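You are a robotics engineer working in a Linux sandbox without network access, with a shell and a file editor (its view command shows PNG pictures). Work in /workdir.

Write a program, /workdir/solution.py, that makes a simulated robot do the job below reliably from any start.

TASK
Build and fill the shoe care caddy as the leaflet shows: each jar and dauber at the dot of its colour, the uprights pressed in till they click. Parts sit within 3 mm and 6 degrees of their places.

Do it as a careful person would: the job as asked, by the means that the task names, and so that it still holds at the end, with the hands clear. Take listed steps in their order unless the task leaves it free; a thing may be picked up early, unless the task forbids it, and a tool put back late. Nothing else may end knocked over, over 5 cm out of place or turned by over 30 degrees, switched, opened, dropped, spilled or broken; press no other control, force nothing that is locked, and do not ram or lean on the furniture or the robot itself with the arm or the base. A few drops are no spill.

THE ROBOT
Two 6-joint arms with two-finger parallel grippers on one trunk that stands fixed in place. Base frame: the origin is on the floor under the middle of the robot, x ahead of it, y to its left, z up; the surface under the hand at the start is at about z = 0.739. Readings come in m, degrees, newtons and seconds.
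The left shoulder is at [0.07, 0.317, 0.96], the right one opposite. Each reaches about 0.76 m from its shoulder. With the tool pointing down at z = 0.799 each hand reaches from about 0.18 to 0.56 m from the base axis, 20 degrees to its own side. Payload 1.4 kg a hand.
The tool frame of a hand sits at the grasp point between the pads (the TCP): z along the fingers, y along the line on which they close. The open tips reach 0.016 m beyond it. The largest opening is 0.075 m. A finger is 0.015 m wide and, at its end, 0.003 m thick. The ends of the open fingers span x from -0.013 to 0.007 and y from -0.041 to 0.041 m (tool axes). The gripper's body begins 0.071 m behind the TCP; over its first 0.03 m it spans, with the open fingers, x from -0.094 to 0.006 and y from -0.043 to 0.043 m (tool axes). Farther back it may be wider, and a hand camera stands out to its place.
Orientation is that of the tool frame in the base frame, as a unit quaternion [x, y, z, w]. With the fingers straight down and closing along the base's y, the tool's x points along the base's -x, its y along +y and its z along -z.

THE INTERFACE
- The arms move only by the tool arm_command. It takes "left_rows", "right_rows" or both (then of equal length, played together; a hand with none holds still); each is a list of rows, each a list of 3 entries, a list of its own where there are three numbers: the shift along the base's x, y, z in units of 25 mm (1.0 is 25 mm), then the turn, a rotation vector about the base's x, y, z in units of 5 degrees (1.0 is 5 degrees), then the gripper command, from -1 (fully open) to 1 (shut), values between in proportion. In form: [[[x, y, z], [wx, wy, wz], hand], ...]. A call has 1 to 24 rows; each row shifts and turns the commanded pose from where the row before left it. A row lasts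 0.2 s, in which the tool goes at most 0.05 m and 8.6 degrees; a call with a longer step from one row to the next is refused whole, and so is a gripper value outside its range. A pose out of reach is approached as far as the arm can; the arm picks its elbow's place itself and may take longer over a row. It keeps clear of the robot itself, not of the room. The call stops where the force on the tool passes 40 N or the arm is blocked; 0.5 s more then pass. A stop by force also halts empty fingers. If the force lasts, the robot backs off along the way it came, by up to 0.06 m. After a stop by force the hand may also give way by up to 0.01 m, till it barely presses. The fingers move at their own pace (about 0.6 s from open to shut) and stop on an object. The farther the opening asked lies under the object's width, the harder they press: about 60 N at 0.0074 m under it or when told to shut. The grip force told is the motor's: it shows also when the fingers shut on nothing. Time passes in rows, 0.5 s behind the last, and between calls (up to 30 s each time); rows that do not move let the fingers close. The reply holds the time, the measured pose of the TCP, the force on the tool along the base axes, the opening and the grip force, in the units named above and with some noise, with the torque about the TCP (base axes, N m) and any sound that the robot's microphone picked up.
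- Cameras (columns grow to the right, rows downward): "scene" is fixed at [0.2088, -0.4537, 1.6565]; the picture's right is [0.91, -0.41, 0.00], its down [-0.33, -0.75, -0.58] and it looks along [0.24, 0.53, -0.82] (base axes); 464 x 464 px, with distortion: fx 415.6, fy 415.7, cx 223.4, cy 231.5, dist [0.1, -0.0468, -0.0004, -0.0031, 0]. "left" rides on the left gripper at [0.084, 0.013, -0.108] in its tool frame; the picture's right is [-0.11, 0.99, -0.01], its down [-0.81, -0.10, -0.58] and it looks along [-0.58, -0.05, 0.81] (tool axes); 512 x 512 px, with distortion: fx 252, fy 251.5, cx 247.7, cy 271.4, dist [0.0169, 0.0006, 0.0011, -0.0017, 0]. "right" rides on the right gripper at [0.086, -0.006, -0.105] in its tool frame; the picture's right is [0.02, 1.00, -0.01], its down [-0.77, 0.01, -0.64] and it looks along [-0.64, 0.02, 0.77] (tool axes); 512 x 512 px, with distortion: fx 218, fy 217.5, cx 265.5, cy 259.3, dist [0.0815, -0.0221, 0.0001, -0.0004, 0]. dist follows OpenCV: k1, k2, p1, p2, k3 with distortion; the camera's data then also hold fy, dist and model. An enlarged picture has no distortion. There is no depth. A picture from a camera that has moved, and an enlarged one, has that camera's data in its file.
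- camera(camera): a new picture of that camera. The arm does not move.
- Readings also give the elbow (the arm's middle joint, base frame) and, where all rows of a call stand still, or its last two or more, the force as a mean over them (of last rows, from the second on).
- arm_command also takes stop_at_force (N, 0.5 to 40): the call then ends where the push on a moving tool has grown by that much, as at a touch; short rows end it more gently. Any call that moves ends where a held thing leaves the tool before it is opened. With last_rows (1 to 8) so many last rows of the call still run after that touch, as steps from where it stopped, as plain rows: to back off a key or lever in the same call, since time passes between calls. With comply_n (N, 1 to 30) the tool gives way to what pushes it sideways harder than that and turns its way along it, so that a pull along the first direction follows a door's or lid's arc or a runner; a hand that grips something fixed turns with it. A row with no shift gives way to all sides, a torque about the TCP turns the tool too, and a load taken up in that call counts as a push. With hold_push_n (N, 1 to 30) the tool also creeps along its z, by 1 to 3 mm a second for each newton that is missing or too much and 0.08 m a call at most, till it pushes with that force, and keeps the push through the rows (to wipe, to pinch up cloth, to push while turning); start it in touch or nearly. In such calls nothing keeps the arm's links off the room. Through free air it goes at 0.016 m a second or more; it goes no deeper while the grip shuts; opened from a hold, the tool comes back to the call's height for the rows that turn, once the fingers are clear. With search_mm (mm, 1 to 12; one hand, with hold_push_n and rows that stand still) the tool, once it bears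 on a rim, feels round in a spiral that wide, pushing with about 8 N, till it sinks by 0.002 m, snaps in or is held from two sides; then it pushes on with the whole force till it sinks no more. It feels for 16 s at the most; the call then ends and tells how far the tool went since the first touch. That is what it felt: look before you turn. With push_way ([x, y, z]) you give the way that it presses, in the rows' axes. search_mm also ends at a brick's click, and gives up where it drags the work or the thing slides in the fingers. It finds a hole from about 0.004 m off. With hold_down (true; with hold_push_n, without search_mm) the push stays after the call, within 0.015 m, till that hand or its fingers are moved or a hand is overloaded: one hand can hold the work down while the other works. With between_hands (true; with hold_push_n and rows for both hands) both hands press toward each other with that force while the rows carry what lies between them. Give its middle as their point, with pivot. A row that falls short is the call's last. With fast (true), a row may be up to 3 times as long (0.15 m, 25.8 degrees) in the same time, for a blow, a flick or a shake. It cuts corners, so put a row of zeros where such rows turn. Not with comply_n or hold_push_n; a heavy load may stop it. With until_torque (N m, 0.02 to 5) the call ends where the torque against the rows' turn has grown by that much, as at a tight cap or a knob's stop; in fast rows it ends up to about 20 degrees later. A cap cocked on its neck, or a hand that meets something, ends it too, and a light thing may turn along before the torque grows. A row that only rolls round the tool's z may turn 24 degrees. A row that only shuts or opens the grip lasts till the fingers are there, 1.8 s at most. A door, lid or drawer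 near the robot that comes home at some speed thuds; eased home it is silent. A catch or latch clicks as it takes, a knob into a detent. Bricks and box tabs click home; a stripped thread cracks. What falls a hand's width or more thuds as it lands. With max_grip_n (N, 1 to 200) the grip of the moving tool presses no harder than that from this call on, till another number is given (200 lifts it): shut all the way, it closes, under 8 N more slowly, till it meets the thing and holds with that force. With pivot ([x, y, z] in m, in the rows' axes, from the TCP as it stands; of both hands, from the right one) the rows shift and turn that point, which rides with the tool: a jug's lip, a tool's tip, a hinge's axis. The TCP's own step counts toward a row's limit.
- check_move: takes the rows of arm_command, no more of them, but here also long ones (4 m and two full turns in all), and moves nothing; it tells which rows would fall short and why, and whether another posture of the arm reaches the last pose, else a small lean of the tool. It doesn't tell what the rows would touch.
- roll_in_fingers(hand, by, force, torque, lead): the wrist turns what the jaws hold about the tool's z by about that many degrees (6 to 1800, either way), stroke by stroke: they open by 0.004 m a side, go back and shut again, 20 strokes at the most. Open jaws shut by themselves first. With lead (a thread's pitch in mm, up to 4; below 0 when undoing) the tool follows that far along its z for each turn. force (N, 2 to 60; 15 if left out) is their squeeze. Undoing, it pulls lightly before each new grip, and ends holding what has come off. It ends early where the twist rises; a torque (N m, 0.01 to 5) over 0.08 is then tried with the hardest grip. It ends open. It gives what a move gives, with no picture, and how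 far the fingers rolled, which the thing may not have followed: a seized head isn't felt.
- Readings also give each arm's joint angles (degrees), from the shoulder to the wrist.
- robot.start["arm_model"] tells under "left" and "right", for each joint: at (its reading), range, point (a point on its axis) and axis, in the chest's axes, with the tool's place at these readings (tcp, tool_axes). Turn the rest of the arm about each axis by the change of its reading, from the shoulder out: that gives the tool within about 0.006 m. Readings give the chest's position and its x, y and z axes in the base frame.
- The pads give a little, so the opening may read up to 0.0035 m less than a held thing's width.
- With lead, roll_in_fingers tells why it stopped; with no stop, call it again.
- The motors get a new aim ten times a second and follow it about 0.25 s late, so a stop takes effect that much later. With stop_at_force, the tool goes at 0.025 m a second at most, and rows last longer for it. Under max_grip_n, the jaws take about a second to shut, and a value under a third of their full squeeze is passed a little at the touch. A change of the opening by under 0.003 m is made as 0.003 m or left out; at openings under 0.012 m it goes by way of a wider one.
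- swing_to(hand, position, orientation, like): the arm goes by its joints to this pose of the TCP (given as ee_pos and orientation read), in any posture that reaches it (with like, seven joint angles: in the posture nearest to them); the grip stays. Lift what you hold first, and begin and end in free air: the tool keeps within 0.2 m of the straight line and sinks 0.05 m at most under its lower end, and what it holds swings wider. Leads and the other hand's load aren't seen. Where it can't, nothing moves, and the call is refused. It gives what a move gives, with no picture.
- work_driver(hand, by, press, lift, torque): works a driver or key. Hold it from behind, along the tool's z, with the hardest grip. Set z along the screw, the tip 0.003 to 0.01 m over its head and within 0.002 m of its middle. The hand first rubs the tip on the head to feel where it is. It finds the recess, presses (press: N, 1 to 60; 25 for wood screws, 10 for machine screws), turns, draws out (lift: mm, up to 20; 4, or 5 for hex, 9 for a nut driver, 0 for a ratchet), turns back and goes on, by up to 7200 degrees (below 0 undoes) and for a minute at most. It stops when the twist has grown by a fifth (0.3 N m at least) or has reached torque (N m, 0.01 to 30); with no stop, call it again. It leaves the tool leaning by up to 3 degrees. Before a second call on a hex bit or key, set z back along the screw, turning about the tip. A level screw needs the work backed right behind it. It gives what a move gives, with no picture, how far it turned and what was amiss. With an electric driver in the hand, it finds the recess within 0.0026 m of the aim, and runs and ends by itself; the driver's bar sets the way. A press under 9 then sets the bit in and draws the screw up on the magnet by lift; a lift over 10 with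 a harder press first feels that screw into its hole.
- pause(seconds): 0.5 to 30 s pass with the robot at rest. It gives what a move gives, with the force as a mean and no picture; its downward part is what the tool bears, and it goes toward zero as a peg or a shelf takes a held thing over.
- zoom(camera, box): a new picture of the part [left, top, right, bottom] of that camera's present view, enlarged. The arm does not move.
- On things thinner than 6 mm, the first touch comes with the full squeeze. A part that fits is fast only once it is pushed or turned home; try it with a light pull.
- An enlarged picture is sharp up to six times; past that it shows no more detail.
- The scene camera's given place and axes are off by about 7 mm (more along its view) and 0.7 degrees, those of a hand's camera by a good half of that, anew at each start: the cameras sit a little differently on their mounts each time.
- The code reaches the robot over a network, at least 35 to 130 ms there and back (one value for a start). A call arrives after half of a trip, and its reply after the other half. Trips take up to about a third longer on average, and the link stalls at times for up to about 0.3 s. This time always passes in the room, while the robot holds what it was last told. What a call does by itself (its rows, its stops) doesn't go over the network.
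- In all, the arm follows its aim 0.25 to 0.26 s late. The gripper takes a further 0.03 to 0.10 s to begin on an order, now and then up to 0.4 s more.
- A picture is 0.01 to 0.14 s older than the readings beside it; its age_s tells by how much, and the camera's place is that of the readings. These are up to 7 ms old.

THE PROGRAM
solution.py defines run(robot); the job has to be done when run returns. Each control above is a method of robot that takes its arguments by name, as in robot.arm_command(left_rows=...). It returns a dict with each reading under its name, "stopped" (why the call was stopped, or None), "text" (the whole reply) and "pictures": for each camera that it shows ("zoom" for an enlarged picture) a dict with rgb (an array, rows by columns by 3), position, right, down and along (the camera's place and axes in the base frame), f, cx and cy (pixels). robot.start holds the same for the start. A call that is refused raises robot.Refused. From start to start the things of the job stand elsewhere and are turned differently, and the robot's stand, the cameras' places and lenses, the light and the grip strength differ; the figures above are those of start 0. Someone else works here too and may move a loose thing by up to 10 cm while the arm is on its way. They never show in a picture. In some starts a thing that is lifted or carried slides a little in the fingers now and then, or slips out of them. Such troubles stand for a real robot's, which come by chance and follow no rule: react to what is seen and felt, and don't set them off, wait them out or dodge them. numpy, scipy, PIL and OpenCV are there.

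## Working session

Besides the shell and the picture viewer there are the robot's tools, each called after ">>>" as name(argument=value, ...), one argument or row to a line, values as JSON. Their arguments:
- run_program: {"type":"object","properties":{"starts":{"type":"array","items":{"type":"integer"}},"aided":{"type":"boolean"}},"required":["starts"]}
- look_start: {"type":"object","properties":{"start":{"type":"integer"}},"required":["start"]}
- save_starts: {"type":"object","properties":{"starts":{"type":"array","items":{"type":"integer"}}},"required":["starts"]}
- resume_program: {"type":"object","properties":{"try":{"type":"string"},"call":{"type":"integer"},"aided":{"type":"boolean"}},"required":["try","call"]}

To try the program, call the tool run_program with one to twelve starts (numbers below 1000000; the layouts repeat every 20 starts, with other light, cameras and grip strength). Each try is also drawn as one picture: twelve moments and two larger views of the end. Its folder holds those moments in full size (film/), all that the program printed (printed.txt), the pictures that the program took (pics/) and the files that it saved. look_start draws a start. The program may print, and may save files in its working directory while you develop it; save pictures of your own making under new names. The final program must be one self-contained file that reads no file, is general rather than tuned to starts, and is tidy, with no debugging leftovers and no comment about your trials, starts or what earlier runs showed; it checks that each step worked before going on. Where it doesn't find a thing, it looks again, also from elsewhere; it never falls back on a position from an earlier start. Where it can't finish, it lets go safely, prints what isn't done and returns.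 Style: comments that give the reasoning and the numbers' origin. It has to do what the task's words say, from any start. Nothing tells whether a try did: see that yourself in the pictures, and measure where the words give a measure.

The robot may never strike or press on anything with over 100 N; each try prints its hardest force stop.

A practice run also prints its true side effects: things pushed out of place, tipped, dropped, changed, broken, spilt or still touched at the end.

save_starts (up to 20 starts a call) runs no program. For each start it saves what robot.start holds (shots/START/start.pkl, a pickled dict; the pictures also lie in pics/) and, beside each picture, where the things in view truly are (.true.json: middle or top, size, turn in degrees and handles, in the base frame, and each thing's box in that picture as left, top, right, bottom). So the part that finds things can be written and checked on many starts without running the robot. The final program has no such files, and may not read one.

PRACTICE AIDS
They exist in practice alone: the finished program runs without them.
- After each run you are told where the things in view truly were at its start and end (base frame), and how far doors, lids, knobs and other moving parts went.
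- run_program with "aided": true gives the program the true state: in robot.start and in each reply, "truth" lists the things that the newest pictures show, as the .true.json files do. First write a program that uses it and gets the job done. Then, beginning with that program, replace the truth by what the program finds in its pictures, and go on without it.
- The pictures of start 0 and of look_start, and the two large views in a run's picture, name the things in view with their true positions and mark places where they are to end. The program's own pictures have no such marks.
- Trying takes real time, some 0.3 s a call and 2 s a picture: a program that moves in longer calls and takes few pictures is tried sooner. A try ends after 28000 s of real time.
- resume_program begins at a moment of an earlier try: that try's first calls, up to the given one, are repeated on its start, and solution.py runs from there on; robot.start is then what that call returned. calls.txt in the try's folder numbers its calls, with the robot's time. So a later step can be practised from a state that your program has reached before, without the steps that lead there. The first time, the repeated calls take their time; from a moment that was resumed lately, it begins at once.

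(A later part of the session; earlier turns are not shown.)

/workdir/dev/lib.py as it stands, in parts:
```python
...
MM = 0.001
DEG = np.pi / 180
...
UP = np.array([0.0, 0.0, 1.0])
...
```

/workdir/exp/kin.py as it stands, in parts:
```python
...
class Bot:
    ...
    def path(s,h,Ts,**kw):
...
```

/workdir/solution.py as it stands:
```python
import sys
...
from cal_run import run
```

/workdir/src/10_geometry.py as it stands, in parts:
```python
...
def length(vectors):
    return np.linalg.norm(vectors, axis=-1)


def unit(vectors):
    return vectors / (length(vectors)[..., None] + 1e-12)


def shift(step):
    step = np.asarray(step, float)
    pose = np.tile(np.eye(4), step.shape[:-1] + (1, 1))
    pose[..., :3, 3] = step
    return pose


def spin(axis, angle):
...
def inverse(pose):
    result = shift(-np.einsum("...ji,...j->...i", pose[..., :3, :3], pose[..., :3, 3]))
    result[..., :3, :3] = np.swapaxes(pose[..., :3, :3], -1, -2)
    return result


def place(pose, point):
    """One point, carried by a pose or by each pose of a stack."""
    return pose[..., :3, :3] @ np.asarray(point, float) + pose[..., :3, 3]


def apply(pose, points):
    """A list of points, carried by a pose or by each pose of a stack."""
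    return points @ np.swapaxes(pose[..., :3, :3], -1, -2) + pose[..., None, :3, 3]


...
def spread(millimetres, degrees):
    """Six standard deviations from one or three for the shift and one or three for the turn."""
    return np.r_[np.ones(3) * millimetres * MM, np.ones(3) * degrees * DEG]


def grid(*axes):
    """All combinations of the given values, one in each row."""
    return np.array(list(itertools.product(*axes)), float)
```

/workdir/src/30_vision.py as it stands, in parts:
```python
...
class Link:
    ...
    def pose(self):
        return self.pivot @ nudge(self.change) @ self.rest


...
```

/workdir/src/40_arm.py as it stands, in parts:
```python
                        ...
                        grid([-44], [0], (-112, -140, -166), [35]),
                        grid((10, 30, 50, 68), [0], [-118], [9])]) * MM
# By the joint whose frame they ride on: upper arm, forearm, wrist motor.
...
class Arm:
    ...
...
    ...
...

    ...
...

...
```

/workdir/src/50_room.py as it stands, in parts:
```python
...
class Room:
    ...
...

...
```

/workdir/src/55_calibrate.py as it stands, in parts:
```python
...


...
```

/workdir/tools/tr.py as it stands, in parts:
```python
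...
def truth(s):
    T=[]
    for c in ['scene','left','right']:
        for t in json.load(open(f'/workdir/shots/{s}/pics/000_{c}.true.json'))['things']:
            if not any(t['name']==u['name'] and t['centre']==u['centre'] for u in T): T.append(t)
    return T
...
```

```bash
              2: np.array([(50, 0, 50, 48), (100, 0, 60, 44), (150, 0, 60, 44), (200, 0, 60, 44),
                           (245, 0, 60, 46)]) * MM,
              3: np.array([(30, 0, 35, 42), (74, 0, 62, 42)]) * MM}
FINGER_COUNT = 2 * len(FINGER_BALLS)
HAND_COUNT = FINGER_COUNT + len(HAND_BALLS) + 1


def joint_frames(shoulder, joints):
    """The frames of the six joints and of the tool."""
    frame, frames = shift(shoulder), []
    for index, (axis, step) in enumerate(zip(JOINT_AXES, JOINT_STEPS)):
        frame = frame @ shift(step) @ spin(axis, joints[..., index])
        frames.append(frame)
    return frames + [frame @ WRIST_TO_TOOL]


def solve_joints(shoulder, tool):
    """The joints for a tool pose, elbow up. Out of reach, the elbow comes out beyond its range."""
    wrist = tool @ inverse(shift(JOINT_STEPS[5]) @ WRIST_TO_TOOL)
    x, y, z = np.moveaxis(wrist[..., :3, 3] - shoulder, -1, 0)
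    swing = np.arctan2(y, x)
    turn = spin(Z, -swing) @ wrist
    pitch = np.arctan2(-turn[..., Z, X], turn[..., X, X])
    out = np.hypot(x, y) - JOINT_STEPS[1][X] - JOINT_STEPS[4][X] * np.cos(pitch)
    up = z + JOINT_STEPS[4][X] * np.sin(pitch)
    upper, fore = length(np.array(JOINT_STEPS[2:4]))
    bend = np.arccos(np.clip((out ** 2 + up ** 2 - upper ** 2 - fore ** 2) / (2 * upper * fore), -1, 1))
    lean = np.arctan2(out, up) - np.arctan2(fore * np.sin(bend), upper + fore * np.cos(bend))
    elbow = bend - np.arctan2(JOINT_STEPS[3][X], JOINT_STEPS[3][Z])
    return np.stack([swing, lean, elbow, pitch - lean - elbow,
                     np.arcsin(np.clip(turn[..., Y, X], -1, 1)),
                     np.arctan2(-turn[..., Y, Z], turn[..., Y, Y])], -1)


def joint_room(joints):
    """How far the joint nearest to an end of its range is from it."""
    return np.minimum(joints - JOINT_LOW, JOINT_HIGH - joints).min(-1)


def weight_torques(joints):
    """N m on the second to fifth joint, for estimated link masses of 1.5, 1, 0.8 and 0.7 kg."""
    lean, fore, pitch = np.moveaxis(np.cumsum(joints[..., 1:4], -1), -1, 0)
    wrist = (1 + 0.5 * np.cos(joints[..., 4])) * np.cos(pitch) + 0.2 * np.sin(pitch)
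    elbow = wrist + 4.8 * np.cos(fore) + 1.4 * np.sin(fore)
    return np.stack([elbow + 8.4 * np.sin(lean), elbow, wrist,
                     -0.5 * np.sin(pitch) * np.sin(joints[..., 4])], -1)


def carry_balls(frame, balls):
    centres = apply(frame, balls[..., :3])
    return np.concatenate([centres, np.broadcast_to(balls[..., 3:], centres.shape[:-1] + (1,))], -1)


class Arm:
    """One arm. Joints are as its motors read them; poses are true ones, by the calibration."""

    def __init__(self, robot, name):
        self.robot, self.name = robot, name
        self.side = 1 if name == "left" else -1
        self.shoulder = np.array([0.06, 0.3 * self.side, 0.96])
        self.calibration = np.zeros(len(CALIBRATION_SPREAD))
        self.other = None
        self.held = None
        self.read(robot.start)
        self.aim = self.stated_tool         # the pose last commanded, which rows count from
        self.opening = WIDEST               # the opening last commanded
        picture = robot.start["pictures"][name]
        self.focal, self.centre = picture["f"], np.array([picture["cx"], picture["cy"]])
        self.picture_size = len(picture["rgb"])
        self.stated_mount = inverse(self.stated_tool) @ stated_camera(picture)

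    def read(self, reply):
        angles = reply[f"{self.name}_joint angles"]
        self.joints = np.array([-self.side * angles[0], angles[1], angles[3] - 90, angles[4],
                                self.side * (angles[5] - 90), -self.side * angles[6]]) * DEG
        self.stated_tool = shift(reply[f"{self.name}_ee_pos"])
        self.stated_tool[:3, :3] = Rotation.from_quat(reply[f"{self.name}_orientation"]).as_matrix()
        self.force = np.array(reply[f"{self.name}_wrist_force"])
        self.width = reply[f"{self.name}_grip_width"]

    def mirrored(self, degrees):
        """Joints for this arm from angles that are written for the right one."""
        return np.asarray(degrees) * (-self.side, 1, 1, 1, -self.side, -self.side) * DEG

    def joint_error(self, joints):
        error = np.zeros(joints.shape) + self.calibration[:6]
        error[..., 1:5] += self.calibration[6:10] * weight_torques(joints)
        return error

    def frames(self, joints):
        return joint_frames(self.shoulder + self.calibration[10:13], joints + self.joint_error(joints))

    def joints_for(self, tool):
        true = solve_joints(self.shoulder + self.calibration[10:13], tool)
        return true - self.joint_error(true - self.calibration[:6])

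    def room(self, joints):
        """Room to the joints' ends, which bound both what is commanded and where a joint truly is."""
        return np.minimum(joint_room(joints), joint_room(joints + self.joint_error(joints)))

    def correction(self, joints):
        """What turns a pose as the robot states it into the true one, in this posture."""
        return self.frames(joints)[-1] @ inverse(joint_frames(self.shoulder, joints)[-1])

    def true_camera(self, joints, stated):
        return self.correction(joints) @ stated @ nudge(self.calibration[13:])

    @property
    def tool(self):
        return self.correction(self.joints) @ self.stated_tool

    @property
    def mount(self):
        return self.stated_mount @ nudge(self.calibration[13:])

    def hand_balls(self, width):
        """Fingers, body and camera in the tool's frame, for one opening or for several."""
        camera = np.r_[place(self.mount, -5 * MM * UP), 17 * MM]
        balls = np.vstack([FINGER_BALLS, FINGER_BALLS * (1, -1, 1, 1), HAND_BALLS, camera])
        apart = np.zeros(balls.shape)
        apart[:FINGER_COUNT, Y] = np.sign(balls[:FINGER_COUNT, Y]) / 2
        return balls + np.multiply.outer(width, apart)

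    def balls(self, joints, width):
        """Balls that fill the hand, then the upper arm, the forearm and the wrist."""
        frames = self.frames(joints)
        return np.concatenate([carry_balls(frames[-1], self.hand_balls(width))]
                              + [carry_balls(frames[joint], balls)
                                 for joint, balls in LINK_BALLS.items()], -2)

    def play(self, aims):
        """Commands these stated poses in turn. Returns the robot's words; a stop is trouble."""
        rows, words = [], ""
        for aim in aims:
            change = difference(self.aim, aim)
            # A little under the interface's limits for a row, 50 mm and 8.6 degrees.
            count = int(max(length(change[:3]) / 0.045, length(change[3:]) / (8 * DEG))) + 1
            rows += [[(change[:3] / count / 0.025).tolist(), (change[3:] / count / (5 * DEG)).tolist(),
                      float(np.clip(1 - 2 * self.opening / WIDEST, -1, 1))]] * count
            self.aim = aim
        for first in range(0, len(rows), 24):
            reply = self.robot.arm_command(**{f"{self.name}_rows": rows[first:first + 24]})
            self.read(reply)
            self.other.read(reply)
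            words += reply["text"]
            if reply["stopped"]:
                self.aim = self.stated_tool
                raise Trouble(f"the {self.name} arm was stopped: {reply['stopped']}")
        return words

    def sweep(self, postures):
        """Goes through these postures along straight lines in joint space."""
        steps = joint_steps([self.joints, *postures], 5 * DEG)
        # Half a step at each end eases the soft joints into and out of the move.
        steps = np.vstack([steps[:2].mean(0), steps[1:-1], steps[-2:].mean(0), steps[-1]])
        self.play(joint_frames(self.shoulder, steps)[-1])

    def zoom(self, middle, half):
        half = int(np.clip(half, self.picture_size / 12, self.picture_size / 2))
        column, row = np.clip(middle, half, self.picture_size - half).astype(int).tolist()
        reply = self.robot.zoom(camera=self.name,
                                box=[column - half, row - half, column + half, row + half])
        return View(reply["pictures"]["zoom"], self)

    def look_at(self, points, margin):
        """A picture just wide enough for these points and a margin (m) round them."""
        local = apply(inverse(self.tool @ self.mount), points)
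        depth = np.maximum(local[:, 2:], 0.03)
        pixels = np.vstack([(local[:, :2] + side * margin) / depth for side in (-1, 1)])
        pixels = np.clip(pixels * self.focal + self.centre, 0, self.picture_size)
        return self.zoom((pixels.min(0) + pixels.max(0)) / 2, np.ptp(pixels, axis=0).max() / 2)

    def look_round(self):
        """The two upper corners of the camera's view, enlarged; the gripper fills the rest."""
        return [self.zoom((column, 0), 0.29 * self.picture_size) for column in (0, self.picture_size)]


def joint_steps(postures, step):
    """The postures with more in between, so that no joint turns by more than a step."""
    legs = [np.linspace(start, end, int(np.abs(end - start).max() / step) + 2)[1:]
            for start, end in zip(postures, postures[1:])]
    return np.vstack([postures[0], *legs])
EOF
cat > src/50_room.py <<'EOF'
# ------------------------------------------------------------------------------------------------
# What is known of the room, and how the arms get through it.
# ------------------------------------------------------------------------------------------------
CELL = 2 * MM                               # of the maps of the table
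MAP_ORIGIN = np.array([-0.05, -0.85])       # the maps cover what the arms reach ahead of the robot
MAP_CELLS = (480, 850)
TALLEST = 0.19                              # an upright in its stand, and 25 mm to spare
PARKED = (10, -12, 13, 77, 0, 0)            # hand high and drawn in, in front of its shoulder
# Free of walls before anything is seen: the robot's own stand and the space between its hands.
FREE_AT_FIRST = np.array([(x, side * y) for x, y in ((-0.2, 0.42), (0.13, 0.42), (0.36, 0.36), (0.54, 0.2))
                          for side in (-1, 1)])


class Thing:
    def __init__(self, name, shape, pose=None):
        self.name, self.shape, self.pose = name, shape, pose

    @property
    def middle(self):
        return place(self.pose, self.shape.middle)

    @property
    def corners(self):
        return apply(self.pose, self.shape.corners)


def cells_at(points):
    """Indices into the maps of the table."""
    index = np.clip(np.rint((points[..., :2] - MAP_ORIGIN) / CELL), 0, np.array(MAP_CELLS) - 1)
    return tuple(np.moveaxis(index.astype(int), -1, 0))


def gap_between(balls, others):
    """The narrowest gap between each set of balls and one other set."""
    centres = balls[..., :3].astype(np.float32)
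    squares = ((centres ** 2).sum(-1)[..., None] + (others[:, :3] ** 2).sum(-1).astype(np.float32)
               - 2 * centres @ others[:, :3].T.astype(np.float32))
    return ((np.sqrt(np.maximum(squares, 0)) - others[:, 3].astype(np.float32)).min(-1)
            - balls[..., 3]).min(-1)


def gap_to_things(balls, things):
    """The narrowest gap between each set of balls and the things; 50 mm stands for plenty."""
    gaps = np.full(balls.shape[:-1], 0.05)
    for thing in things:
        near = length(balls[..., :3] - thing.middle) - balls[..., 3] < thing.shape.radius + 0.05
        near &= balls[..., Z] - balls[..., 3] < thing.corners[:, Z].max() + 0.05
        local = apply(inverse(thing.pose), balls[near][:, :3])
        gaps[near] = np.minimum(gaps[near], thing.shape.distance(local) - balls[near][:, 3])
    return gaps.min(-1)


class Room:
    def __init__(self, robot):
        self.arms = left, right = Arm(robot, "left"), Arm(robot, "right")
        left.other, right.other = right, left
        self.random = np.random.default_rng(0)
        self.table = 0.739          # as the robot's description has it, till it is measured
        self.scale = 1.0
        self.box = Thing("box", box_shape(self.scale))
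        self.parts = []
        self.walls = ConvexHull(FREE_AT_FIRST).equations
        self.clutter = np.full(MAP_CELLS, TALLEST)      # heights of what is not a part of the kit
        self.bare = np.zeros(MAP_CELLS, bool)           # where the table is known to be empty
        # The robot's platform, its mast and the feet of its arms, from pictures of the robot.
        self.stand = Thing("stand", Shape(1, blocks([
            (-135, 135, -405, 405, 600, 895), (-45, 45, -45, 45, 895, 1700),
            (5, 115, 245, 355, 895, 990), (5, 115, -355, -245, 895, 990)])), np.eye(4))

    def things(self, but=()):
        """The box and the parts that rest at a known place."""
        held = [arm.held for arm in self.arms]
        return [thing for thing in [self.box, *self.parts]
                if thing.pose is not None and thing not in held and thing not in but]

    def gap_to_room(self, balls):
        """Gap to the table, the walls and the clutter.

        Fingertips work right beside the parts, closer than the clutter is mapped, so for the small
        balls only the table counts.
        """
        clutter = np.where(balls[..., 3] > 8 * MM, self.clutter[cells_at(balls)], 0)
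        above = balls[..., Z] - self.table - clutter
        inside = -(balls[..., :2] @ self.walls[:, :2].T + self.walls[:, 2]).max(-1)
        return (np.minimum(above, inside) - balls[..., 3]).min(-1)

    def clearance(self, arm, joints, width, other=None, but=()):
        """The narrowest gap round the arm in each posture; other is the other arm's balls."""
        balls = arm.balls(joints, width)
        hand, upper_arm = balls[..., :HAND_COUNT, :], balls[..., HAND_COUNT:HAND_COUNT + 5, :]
        if other is None:
            other = arm.other.balls(arm.other.joints, arm.other.width)
        camera = hand[..., -1:, :]
        folded = (length(camera[..., :3] - upper_arm[..., :3]) - camera[..., 3] - upper_arm[..., 3])
        # The robot keeps its own distance from itself, so plans leave it 15 mm more there.
        itself = np.minimum.reduce([gap_between(balls, other), gap_to_things(hand, [self.stand]),
                                    folded.min(-1)]) - 15 * MM
        return np.minimum.reduce([self.gap_to_room(balls), gap_to_things(balls, self.things(but)),
                                  itself])

    def route_clearance(self, arm, joints):
        """Like clearance, with what the hand holds."""
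        gaps = self.clearance(arm, joints, arm.width if arm.held else max(arm.width, arm.opening))
        if arm.held:
            load = carry_balls(arm.frames(joints)[-1] @ arm.held.in_hand, arm.held.kind.balls)
            gaps = np.minimum.reduce([
                gaps, self.gap_to_room(load), gap_to_things(load, self.things() + [self.stand]),
                gap_between(load, arm.other.balls(arm.other.joints, arm.other.width))])
        return gaps

    def route(self, arm, goal):
        """Postures that lead to the goal: straight if that is clear, else by way of others."""
        ends = np.array([arm.joints, goal])
        at_ends = self.route_clearance(arm, ends) - 2 * MM
        tips = arm.frames(ends)[-1][:, :3, 3]

        def is_clear(postures):
            steps = joint_steps(postures, 2.5 * DEG)
            away = length(arm.frames(steps)[-1][:, None, :3, 3] - tips)
            # The arm trails its aim and cuts corners: 18 mm, less only where it sets out or arrives.
            needed = np.minimum((at_ends + 0.1 * away).min(1), 18 * MM)
            return (self.route_clearance(arm, steps) > needed).all()

        if is_clear(ends):
            return [goal]
        # Leaning the upper arm back lifts the hand; the rest of a detour is drawn at random.
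        for wildness in np.linspace(0.1, 1.5, 150):
            lift = self.random.uniform(0, 30, (3, 1)) * (0, -1, 0.3, 0.4, 0, 0) * min(1, 3 * wildness)
            stray = self.random.normal(0, 15, (3, 6)) * wildness * np.array([[0.3], [1], [0.3]])
            detour = np.clip(np.linspace(*ends, 3) + (lift + stray) * DEG,
                             JOINT_LOW + 4 * DEG, JOINT_HIGH - 4 * DEG)
            if is_clear([arm.joints, *detour, goal]):
                return [*detour, goal]
        raise Trouble(f"no clear way for the {arm.name} arm")

    def travel(self, arm, goal):
        if np.abs(goal - arm.joints).max() > 1.5 * DEG:
            arm.sweep(self.route(arm, goal))

    def park(self, arm):
        self.travel(arm, arm.mirrored(PARKED))
EOF
cat > src/55_calibrate.py <<'EOF'
# ------------------------------------------------------------------------------------------------
# Calibration. The readings are off by degrees, so each hand first looks at the box from many
# postures. That gives the arms' errors, the kit's scale, the table's height and the box's place.
# ------------------------------------------------------------------------------------------------
def tint(rgb):
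    """Red and blue against green, as logarithms: shade changes them little."""
    logs = np.log(np.asarray(rgb, np.float32) + 4)
    return logs[..., ::2] - logs[..., 1:2]


def lookouts(room, arm, count=3000):
    """Random postures that keep the hand above everything, with the camera's pose in each."""
    joints = arm.mirrored(room.random.uniform((-80, -25, -55, 45, -40, -110),
                                              (75, 45, 25, 84, 40, 110), (count, 6)))
    balls = arm.balls(joints, arm.width)
    joints = joints[(balls[..., Z] - balls[..., 3]).min(1) > room.table + TALLEST + 0.02]
    joints = joints[room.clearance(arm, joints, arm.width) > 20 * MM]
    return joints, arm.frames(joints)[-1] @ arm.mount


def in_clear_view(arm, cameras, points):
    """Which points each camera pose has in the part of its view that the gripper leaves free."""
    local = apply(inverse(cameras), points)
    across, down = np.moveaxis(local[..., :2] / np.maximum(local[..., 2:], MM), -1, 0)
    edge = 0.43 * arm.picture_size / arm.focal
    return (np.abs(across) < edge) & (down > -edge) & (down < np.minimum(np.abs(across) - 0.2, 0.1))


def fit_box(room, view, pose, sigma, tolerance):
    """Fits the camera to the box. Returns the match, the camera in the box's frame, its spread."""
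    camera = view.pose
    for _ in range(2):
        link = Link(camera, sigma)
        sights = [Sight(view, room.box.shape, link, [Link(pose, spread(1e-3, 1e-3))])]
        information = fit(sights, tolerance)
        camera, tolerance = link.pose, 2 * MM
    # The outline of half a box is 400 pixels long at the least, which makes over 120 points.
    quality = match(sights) * (len(sights[0].points) > 120)
    return quality, inverse(pose) @ camera, np.linalg.inv(information)[:6, :6]


def box_guesses(room, view):
    """Poses for the box from the patches of wood colour that are about its size, best first."""
    red, blue = np.moveaxis(tint(view.rgb), -1, 0)
    guesses = []
    # The cameras' colour casts differ, so several limits for "yellow enough" are tried.
    for limit in (0.5, 0.7, 0.9):
        wood = ndimage.binary_opening(ndimage.binary_fill_holes((red - blue > limit) & (red > 0)),
                                      iterations=4)
        for outline in cv2.findContours(wood.astype(np.uint8), cv2.RETR_EXTERNAL,
                                        cv2.CHAIN_APPROX_SIMPLE)[0]:
            points = view.on_level(outline[:, 0], room.table + BOX_HEIGHT / 2 * MM)[:, :2] / MM
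            middle, sides, angle = cv2.minAreaRect(points.astype(np.float32))
            misfit = np.abs(np.log((np.sort(sides) + 1) / (BOX_WIDTH + 15, BOX_LENGTH + 15))).sum()
            if misfit < 0.8 and cv2.contourArea(points.astype(np.float32)) > 0.55 * np.prod(sides):
                turn = spin(Z, (angle + 90 * (sides[0] < sides[1])) * DEG)
                guesses.append((misfit, shift((*np.multiply(middle, MM), room.table)) @ turn))
    return [pose for _, pose in sorted(guesses, key=lambda guess: guess[0])]


def spot_box(room, view):
    """The box's pose as this view has it, or None."""
    for guess in box_guesses(room, view)[:3]:
        for attempt in range(8):
            stray = room.random.normal(size=6) * spread((12, 12, 0), (0, 0, 5)) * (attempt > 1)
            start = guess @ spin(Z, np.pi * attempt) @ nudge(stray)
            quality, camera, _ = fit_box(room, view, start, spread(40, 6), 12 * MM)
            if quality > 0.65:
                return view.pose @ inverse(camera)
    return None


def find_box(room, arm, hint):
    """Looks towards the hint, then at ever wider places round it, till the hand sees the box."""
    joints, cameras = lookouts(room, arm)
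    target = hint
    for attempt in range(14):
        around = circle(target, 0.2)
        downward = unit(cameras[:, :3, 3] - target)[:, Z]
        best = np.argmax(in_clear_view(arm, cameras, around).mean(1) + downward
                         + room.random.uniform(0, 0.1, len(joints)))
        room.travel(arm, joints[best])
        view = arm.zoom(arm.centre, arm.picture_size)
        pose = spot_box(room, view)
        if pose is not None:
            return pose
        guesses = box_guesses(room, view)
        target = (guesses[0][:3, 3] if guesses and attempt % 2 == 0 else
                  hint + room.random.uniform(-1, 1, 3) * (0.15, 0.35, 0))
    raise Trouble(f"the {arm.name} hand's camera does not find the box")


def solve_calibration(room, records):
    """Fits the arms' errors and the box to the records. Returns each record's miss in sigmas."""
    count = len(CALIBRATION_SPREAD)

    def misses(values):
        room.box.pose = shift(values[:3]) @ spin(Z, values[3])
        room.scale = values[4]
        for arm, errors in zip(room.arms, values[5:].reshape(2, count)):
            arm.calibration = errors * CALIBRATION_SPREAD
        rows = []
        for view, in_box, weights in records:
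            # A picture cannot tell a large box from a near one, so the camera's distance scales.
            seen = room.box.pose @ shift((room.scale - 1) * in_box[:3, 3]) @ in_box
            expected = view.arm.true_camera(view.postures[0][1], view.stated_pose)
            rows.append(weights @ twist(inverse(seen) @ expected))
        return np.concatenate([*rows, values[5:], [(room.scale - 1) / 0.05, (values[Z] - 0.739) / 0.01]])

    start = np.r_[room.box.pose[:3, 3], heading(room.box.pose), room.scale,
                  np.ravel([arm.calibration / CALIBRATION_SPREAD for arm in room.arms])]
    left_over = misses(least_squares(misses, start, x_scale="jac", max_nfev=8).x)
    return length(left_over[:6 * len(records)].reshape(-1, 6))


def calibrate(room, views_per_arm=10):
    """Calibrates both arms on the box. Returns the wide views that were taken on the way."""
    records, views = [], []
    room.box = Thing("box", box_shape(1.0))
    for arm in room.arms:
        arm.calibration = np.zeros(len(CALIBRATION_SPREAD))
    for arm in room.arms:
        hint = np.array([0.42, 0, room.table]) if room.box.pose is None else room.box.pose[:3, 3]
        seen = find_box(room, arm, hint)
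        if room.box.pose is None:
            room.box.pose = shift((*seen[:2, 3], room.table)) @ spin(Z, heading(seen))
        visited, wanted = [], len(records) + views_per_arm
        while len(records) < wanted:
            if len(visited) > 2 * views_per_arm:
                raise Trouble("the box is not where it was first seen")
            visited.append(arm.joints)
            view = arm.look_at(apply(seen, room.box.shape.corners), 0.02)
            quality, in_box, doubt = fit_box(room, view, seen, spread(30, 5), 10 * MM)
            if quality < 0.65 and (seen := spot_box(room, view)) is not None:
                quality, in_box, doubt = fit_box(room, view, seen, spread(30, 5), 2 * MM)
            if quality > 0.65:
                # Play in the gears, which no calibration takes up, adds to the picture's doubt.
                doubt = doubt + np.diag(spread(0.5, 0.12) ** 2)
                records.append((view, in_box, np.linalg.cholesky(np.linalg.inv(doubt)).T))
                if solve_calibration(room, records).max() > 10:
                    raise Trouble("the views of the box do not agree")
            views += arm.look_round()

            # Next comes the posture least like those so far, of those that show most of the box.
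            joints, cameras = lookouts(room, arm)
            shown = in_clear_view(arm, cameras, room.box.corners).mean(1)
            unlike = length((joints[:, None] - visited) * (1, 1, 1, 1.5, 1.5, 0.6)).min(1)
            near = length(cameras[:, :3, 3] - room.box.middle) < 0.6
            if len(records) < wanted:
                room.travel(arm, joints[np.argmax(unlike * np.minimum(shown, 0.9) ** 4 * (0.2 + near))])
            # The model has the nominal size, so it shows as the true box does from nearer or farther.
            eye = (arm.tool @ arm.mount)[:3, 3]
            seen = shift((eye - room.box.pose[:3, 3]) * (1 - 1 / room.scale)) @ room.box.pose
        room.park(arm)
    room.table = room.box.pose[Z, 3]
    room.box.shape = box_shape(room.scale)
    room.records = records
    for view in views:
        view.relocate()
    return views


def survey(room, views, count, centre, radius):
    """Adds wide views of the table round a centre, each of what has been seen least so far."""
    spots = grid(np.arange(0.05, 0.86, 0.04), np.arange(-0.8, 0.81, 0.04), [room.table + 0.02])
    reach = np.minimum(*[length((spots - arm.shoulder)[:, :2]) for arm in room.arms])
    spots = spots[(length(spots - centre) < radius) & (reach < 0.8)]

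    def detail(arm, cameras):
        rays = cameras[:, None, :3, 3] - spots
        return in_clear_view(arm, cameras, spots) * unit(rays)[..., Z] * (0.4 / length(rays)) ** 2

    for arm in room.arms:
        for _ in range(count):
            seen = sum((detail(view.arm, view.pose[None])[0] / 2 for view in views), 0 * spots[:, 0])
            joints, cameras = lookouts(room, arm)
            room.travel(arm, joints[np.argmax(np.sqrt(detail(arm, cameras)) @ np.exp(-seen))])
            views += arm.look_round()
            yield
        room.park(arm)
EOF
cat > tools/build.py <<'EOF'
"""build.py [dev_script]: joins src/*.py into lib.py (for offline use) and solution.py"""
import glob, sys
text='\n\n'.join(open(f).read() for f in sorted(glob.glob('/workdir/src/*.py')))
open('/workdir/dev/lib.py','w').write(text)
if len(sys.argv)>1:
    if sys.argv[1]!='-': open('/workdir/solution.py','w').write(f"import sys\nsys.path.insert(0,'/workdir/dev')\nfrom {sys.argv[1]} import run\n")
else: open('/workdir/solution.py','w').write(text)
EOF
mkdir -p dev && cat > dev/cal_run.py <<'EOF'
import lib, pickle, time, traceback
from lib import *
np.set_printoptions(precision=2,suppress=True,linewidth=200)
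class Spy:
    def __init__(s,robot): s.robot=robot; s.start=robot.start; s.Refused=robot.Refused; s.truth={}; s.note(robot.start)
    def note(s,r):
        for t in r.get('truth') or []: s.truth[t['name'],tuple(np.round(t['centre'],2))]=t
        return r
    def __getattr__(s,n):
        if n.startswith('__'): raise AttributeError(n)
        return lambda **k: s.note(getattr(s.robot,n)(**k))
    def __getstate__(s): return dict(truth=s.truth)
def run(robot):
    spy=Spy(robot); room=Room(spy); views=[]; t=time.process_time()
    try:
        for arm in room.arms:
            arm.opening=0.004; arm.play([shift(UP*max(0,1.0-arm.aim[2,3]))@arm.aim]*3)
        for arm in room.arms: room.park(arm)
        views=calibrate(room)
        print('miss',solve_calibration(room,room.records).round(1),'s %.4f'%room.scale,room.box.pose[:3,3]*1000,heading(room.box.pose)/DEG,'cpu',time.process_time()-t)
        for _ in survey(room,views,4,room.box.middle,0.7): pass
    except Exception: traceback.print_exc()
    pickle.dump((room,views,list(spy.truth.values())),open('room.pkl','wb'))
EOF
python tools/build.py cal_run && cat > dev/t1.py <<'EOF'
from lib import *
import pickle, time, sys
sys.path.insert(0,'/workdir/tools'); from mont import mont
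L=pickle.load(open('/workdir/runs/008_start17/log.pkl','rb'))
class R: start=dict(L[0]['r'],pictures={'left':L[0]['pic'],'right':L[19]['pic']})
room=Room(R); ims=[]
for i in (0,1,3,12,19,20,24,33):
    e=L[i]; arm=room.arms[e['h']=='right']
    for a in room.arms: a.read(e['r'])
    p=dict(e['pic']); arm.stated_mount=inverse(arm.stated_tool)@stated_camera(p)
    K=np.array([[p['f'],0,p['cx']],[0,p['f'],p['cy']],[0,0,1]]); p['rgb']=cv2.undistort(p['rgb'],K,p['dist'])
    v=View(p,arm); t=time.time(); B=spot_box(room,v); print(i,len(box_guesses(room,v)),None if B is None else (B[:3,3].round(3),round(heading(B)/DEG)),round(time.time()-t,2), np.abs(arm.joints_for(arm.tool)-arm.joints).max()/DEG)
    im=v.rgb[:,:,::-1].copy(); C=apply(inverse(v.pose),v.balls[:,:3])
    for c,u,r in zip(C,v.pixels(C),v.balls[:,3]):
        if c[2]>.03: cv2.circle(im,tuple(u.astype(int).tolist()),int(r*v.focal/c[2]),(0,255,255))
    ims.append(im)
t=time.time(); 
for a in room.arms: a.joints=a.mirrored(PARKED); a.width=.004;a.opening=.004
for a in room.arms:
    j,c=lookouts(room,a); print(len(j),time.time()-t,room.clearance(a,a.joints,a.width)); print([len(room.route(a,q)) for q in j[:20]],time.time()-t)
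L=pickle.load(open('/workdir/runs/009_start13/log.pkl','rb')); ims=ims[1:2]
for e in L:
    if e['h']!='scene': continue
    for a in room.arms: a.read(e['r'])
    v=View(e['pic'],room.arms[0]); im=cv2.convertScaleAbs(v.rgb[:,:,::-1],alpha=1.5); C=apply(inverse(v.pose),v.balls[:,:3])
    for c,u,r in zip(C,v.pixels(C),v.balls[:,3]):
        if c[2]>.03: cv2.circle(im,tuple(u.astype(int).tolist()),int(r*v.focal/c[2]),(0,255,255))
    ims.append(im)
mont(ims,'/workdir/tmp/a.png',3,.9)
EOF
cd dev && python t1.py
```

```text
/dev/vda        252G  2.3G   79G   3% /
0 2 (array([0.31 , 0.219, 0.726]), -39) 0.33 0.130629339106365
1 4 (array([0.305, 0.219, 0.727]), -39) 0.15 0.1679257559446094
3 3 (array([0.305, 0.216, 0.727]), -39) 0.15 0.07981134081859455
12 2 (array([0.305, 0.22 , 0.732]), -39) 0.15 0.0966733519870203
19 3 (array([0.303, 0.213, 0.707]), 138) 0.09 0.15945342327465717
20 0 None 0.05 0.0875187108731633
24 1 None 0.32 0.16574580367100747
33 2 (array([0.316, 0.211, 0.722]), -43) 0.15 0.06740187912604992
696 0.37870049476623535 0.031907380036690344
[1, 1, 1, 1, 1, 1, 1, 1, 1, 1, 1, 1, 1, 1, 4, 1, 1, 1, 1, 1] 0.440967321395874
640 0.6420688629150391 0.031907380036690344
[1, 1, 1, 1, 1, 1, 1, 1, 1, 1, 1, 1, 1, 1, 1, 1, 1, 1, 1, 1] 0.6953244209289551
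```

View /workdir/tmp/a.png

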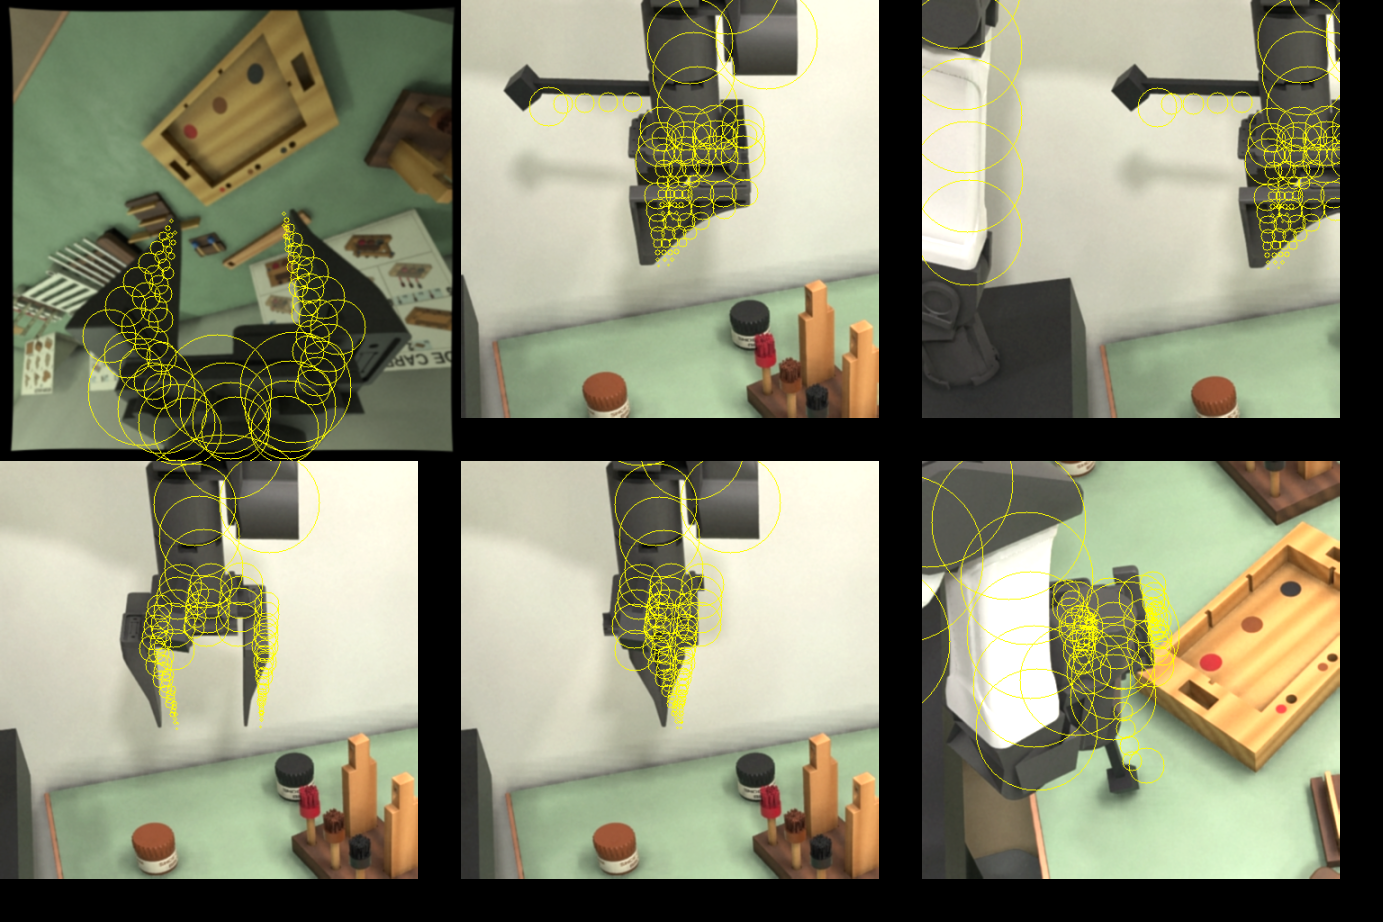

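```bash
cd /workdir && python - <<'EOF'
import re
def sub(f,a,b):
    s=open(f).read(); assert s.count(a)==1,(f,a,s.count(a)); open(f,'w').write(s.replace(a,b))
sub('src/55_calibrate.py','''            if quality > 0.65:
                return view.pose @ inverse(camera)
''','''            if quality > 0.55:
                # The outline fits either way round; the holes and the dots decide.
                about = view.pose @ inverse(camera) @ spin(Z, np.pi)
                rival = fit_box(room, view, about, spread(40, 6), 6 * MM)
                if max(quality, rival[0]) > 0.7:
                    return view.pose @ inverse(camera if quality > rival[0] else rival[1])
''')
sub('src/40_arm.py','place(self.mount, -5 * MM * UP), 17 * MM]','place(self.mount, -12 * MM * UP), 15 * MM]')
sub('src/40_arm.py','grid((10, 30, 50, 68), [0], [-118], [9])','grid((10, 30, 50, 70), [0], [-120], [9])')
EOF
cat > tools/ed.py <<'EOF'
def sub(f,a,b):
    f='/workdir/'+f if '/' in f else __import__('glob').glob(f'/workdir/src/{f}*')[0]
    s=open(f).read(); assert s.count(a)==1,(f,a,s.count(a)); open(f,'w').write(s.replace(a,b))
def cut(f,a,z,b):
    """replace from the start of a up to the start of z (or the end if z is None)"""
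    f='/workdir/'+f if '/' in f else __import__('glob').glob(f'/workdir/src/{f}*')[0]
    s=open(f).read(); assert s.count(a)==1,(f,a,s.count(a)); i=s.index(a); j=len(s) if z is None else s.index(z,i); open(f,'w').write(s[:i]+b+s[j:])
EOF
python tools/build.py cal_run; cd dev; python t1.py | head -8
```

```text
0 2 None 1.01 0.130629339106365
1 4 (array([0.305, 0.219, 0.727]), -39) 0.15 0.1679257559446094
3 3 (array([0.305, 0.216, 0.727]), -39) 0.19 0.07981134081859455
12 2 (array([0.305, 0.22 , 0.732]), -39) 0.2 0.0966733519870203
19 3 (array([0.307, 0.209, 0.716]), -44) 0.13 0.15945342327465717
20 0 None 0.06 0.0875187108731633
24 1 None 0.33 0.16574580367100747
33 2 (array([0.316, 0.211, 0.722]), -43) 0.19 0.06740187912604992
```

>>> run_program(
  starts=[12,6],
  aided=true,
)

```text
start 12: the program ran to its end; ended at 194 s after 124 calls; force stops 0; side effects: none; picture: runs/013_start12/film.png
truly, at the start (base frame, m): caddy box middle [0.457, -0.274, 0.755], turned -134.0 degrees; long divider middle [0.259, -0.445, 0.756], turned -127.0 degrees; short divider middle [0.186, -0.4, 0.756], turned 143.0 degrees; short divider middle [0.22, -0.426, 0.756], turned 143.0 degrees; shine brush middle [0.197, -0.588, 0.76], turned -17.0 degrees; handle bar middle [0.256, -0.149, 0.745], turned 59.0 degrees; black cream jar middle [0.527, 0.206, 0.76], turned 47.0 degrees; black cream dauber middle [0.426, 0.167, 0.794], turned 1.0 degrees; brown cream jar middle [0.724, -0.167, 0.76], turned 73.0 degrees; brown cream dauber middle [0.397, 0.115, 0.794], turned 99.0 degrees; red cream jar middle [0.749, 0.071, 0.76], turned -175.0 degrees; red cream dauber middle [0.368, 0.063, 0.794], turned 132.0 degrees; peg middle [0.37, -0.471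, 0.748], turned -119.0 degrees; peg middle [0.345, -0.515, 0.748], turned -119.0 degrees; upright middle [0.482, 0.123, 0.822], turned -121.0 degrees; upright middle [0.435, 0.039, 0.822], turned 61.0 degrees
truly, at the end (base frame, m): caddy box middle [0.457, -0.274, 0.755], turned -134.0 degrees; long divider middle [0.259, -0.445, 0.756], turned -127.0 degrees; short divider middle [0.186, -0.4, 0.756], turned 143.0 degrees; short divider middle [0.22, -0.426, 0.756], turned 143.0 degrees; shine brush middle [0.197, -0.588, 0.76], turned -17.0 degrees; handle bar middle [0.256, -0.149, 0.745], turned 59.0 degrees; black cream jar middle [0.527, 0.206, 0.76], turned 47.0 degrees; black cream dauber middle [0.426, 0.167, 0.794], turned 1.0 degrees; brown cream jar middle [0.724, -0.167, 0.76], turned 73.0 degrees; brown cream dauber middle [0.397, 0.115, 0.794], turned 99.0 degrees; red cream jar middle [0.749, 0.071, 0.76], turned -175.0 degrees; red cream dauber middle [0.368, 0.063, 0.794], turned 132.0 degrees; peg middle [0.37, -0.471, 0.748], turned -119.0 degrees; peg middle [0.345, -0.515, 0.748], turned -119.0 degrees; upright middle [0.482, 0.123, 0.822], turned -121.0 degrees; upright middle [0.435, 0.039, 0.822], turned 61.0 degrees
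miss [1.  1.5 1.9 1.9 1.4 1.  2.4 1.5 1.9 1.3 0.7 2.2 3.2 1.2 2.5 2.7 2.1 1.  1.6 1.5] s 1.0772 [ 445.09 -286.58  735.43] -136.1282446480528 cpu 18.648319435

start 6: the program ran to its end; ended at 201 s after 123 calls; force stops 0; side effects: none; picture: runs/013_start6/film.png
truly, at the start (base frame, m): caddy box middle [0.396, -0.03, 0.754], turned 5.0 degrees; long divider middle [0.449, -0.309, 0.755], turned -89.0 degrees; short divider middle [0.364, -0.311, 0.755], turned -179.0 degrees; short divider middle [0.406, -0.31, 0.755], turned -179.0 degrees; shine brush middle [0.291, -0.418, 0.759], turned -175.0 degrees; handle bar middle [0.655, 0.125, 0.743], turned -107.0 degrees; black cream jar middle [0.551, 0.402, 0.759], turned -56.0 degrees; black cream dauber middle [0.44, 0.217, 0.792], turned -101.0 degrees; brown cream jar middle [0.42, 0.404, 0.759], turned 45.0 degrees; brown cream dauber middle [0.477, 0.33, 0.792], turned 144.0 degrees; red cream jar middle [0.664, 0.343, 0.759], turned -175.0 degrees; red cream dauber middle [0.458, 0.274, 0.792], turned 125.0 degrees; peg middle [0.528, -0.249, 0.747], turned -87.0 degrees; peg middle [0.53, -0.295, 0.747], turned -87.0 degrees; upright middle [0.539, 0.298, 0.82], turned 72.0 degrees; upright middle [0.509, 0.206, 0.82], turned 72.0 degrees
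truly, at the end (base frame, m): caddy box middle [0.396, -0.03, 0.754], turned 5.0 degrees; long divider middle [0.449, -0.309, 0.755], turned -89.0 degrees; short divider middle [0.364, -0.311, 0.755], turned -179.0 degrees; short divider middle [0.406, -0.31, 0.755], turned -179.0 degrees; shine brush middle [0.291, -0.418, 0.759], turned -175.0 degrees; handle bar middle [0.655, 0.125, 0.743], turned -107.0 degrees; black cream jar middle [0.551, 0.402, 0.759], turned -56.0 degrees; black cream dauber middle [0.44, 0.217, 0.792], turned -101.0 degrees; brown cream jar middle [0.42, 0.404, 0.759], turned 45.0 degrees; brown cream dauber middle [0.477, 0.33, 0.792], turned 144.0 degrees; red cream jar middle [0.664, 0.343, 0.759], turned -175.0 degrees; red cream dauber middle [0.458, 0.274, 0.792], turned 125.0 degrees; peg middle [0.528, -0.249, 0.747], turned -87.0 degrees; peg middle [0.53, -0.295, 0.747], turned -87.0 degrees; upright middle [0.539, 0.298, 0.82], turned 72.0 degrees; upright middle [0.509, 0.206, 0.82], turned 72.0 degrees
miss [2.1 1.1 2.3 1.4 1.9 2.5 1.7 1.2 2.8 2.6 3.6 1.9 2.  2.6 3.2 2.9 1.6 3.3 1.9 2.4] s 1.0769 [397.89 -34.07 736.01] 3.8879524175624183 cpu 18.666079395
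```

```bash
cd /workdir && python - <<'EOF'
import sys; sys.path.insert(0,'tools')
from ed import *
sub('dev/cal_run.py','''    except Exception: traceback.print_exc()
    pickle.dump((room,views,''','''        T=list(spy.truth.values()); G=gauge(room,T); room.close=[]
        T=[t for t in T if t['name'].split()[-1] in 'divider brush bar jar dauber peg upright'.split()]
        P=apply(G,np.array([t['centre'] for t in T]))
        for arm in room.arms:
            rays=[np.tile(-UP,(len(P),1))]
            for k in range(5):
                j,c=lookouts(room,arm); d=c[:,None,:3,3]-P; ok=in_clear_view(arm,c,P)&(length(d)<.5)
                i=np.argmax((ok*np.minimum(length(unit(d)[:,None]-np.array(rays)).min(1),.8)/length(d)).sum(1)); rays.append(np.where(ok[i,:,None],unit(d[i]),-UP))
                room.travel(arm,j[i])
                for t,p,o in zip(T,P,ok[i]):
                    if o: room.close.append((t,arm.look_at(p[None],max(t['size'])/2+.025)))
            room.park(arm)
    except Exception: traceback.print_exc()
    pickle.dump((room,views,''')
sub('dev/cal_run.py','''def run(robot):''','''def gauge(room,T):
    b=[t for t in T if t['name']=='caddy box'][0]
    return room.box.pose@inverse(shift(b['centre'][:2]+[b['foot_top_z'][0]])@spin(Z,b['yaw']*DEG))
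def run(robot):''')
sub('dev/cal_run.py',".round(1),'s %",".max().round(1),'s %")
EOF
```

```text
(no output)
```

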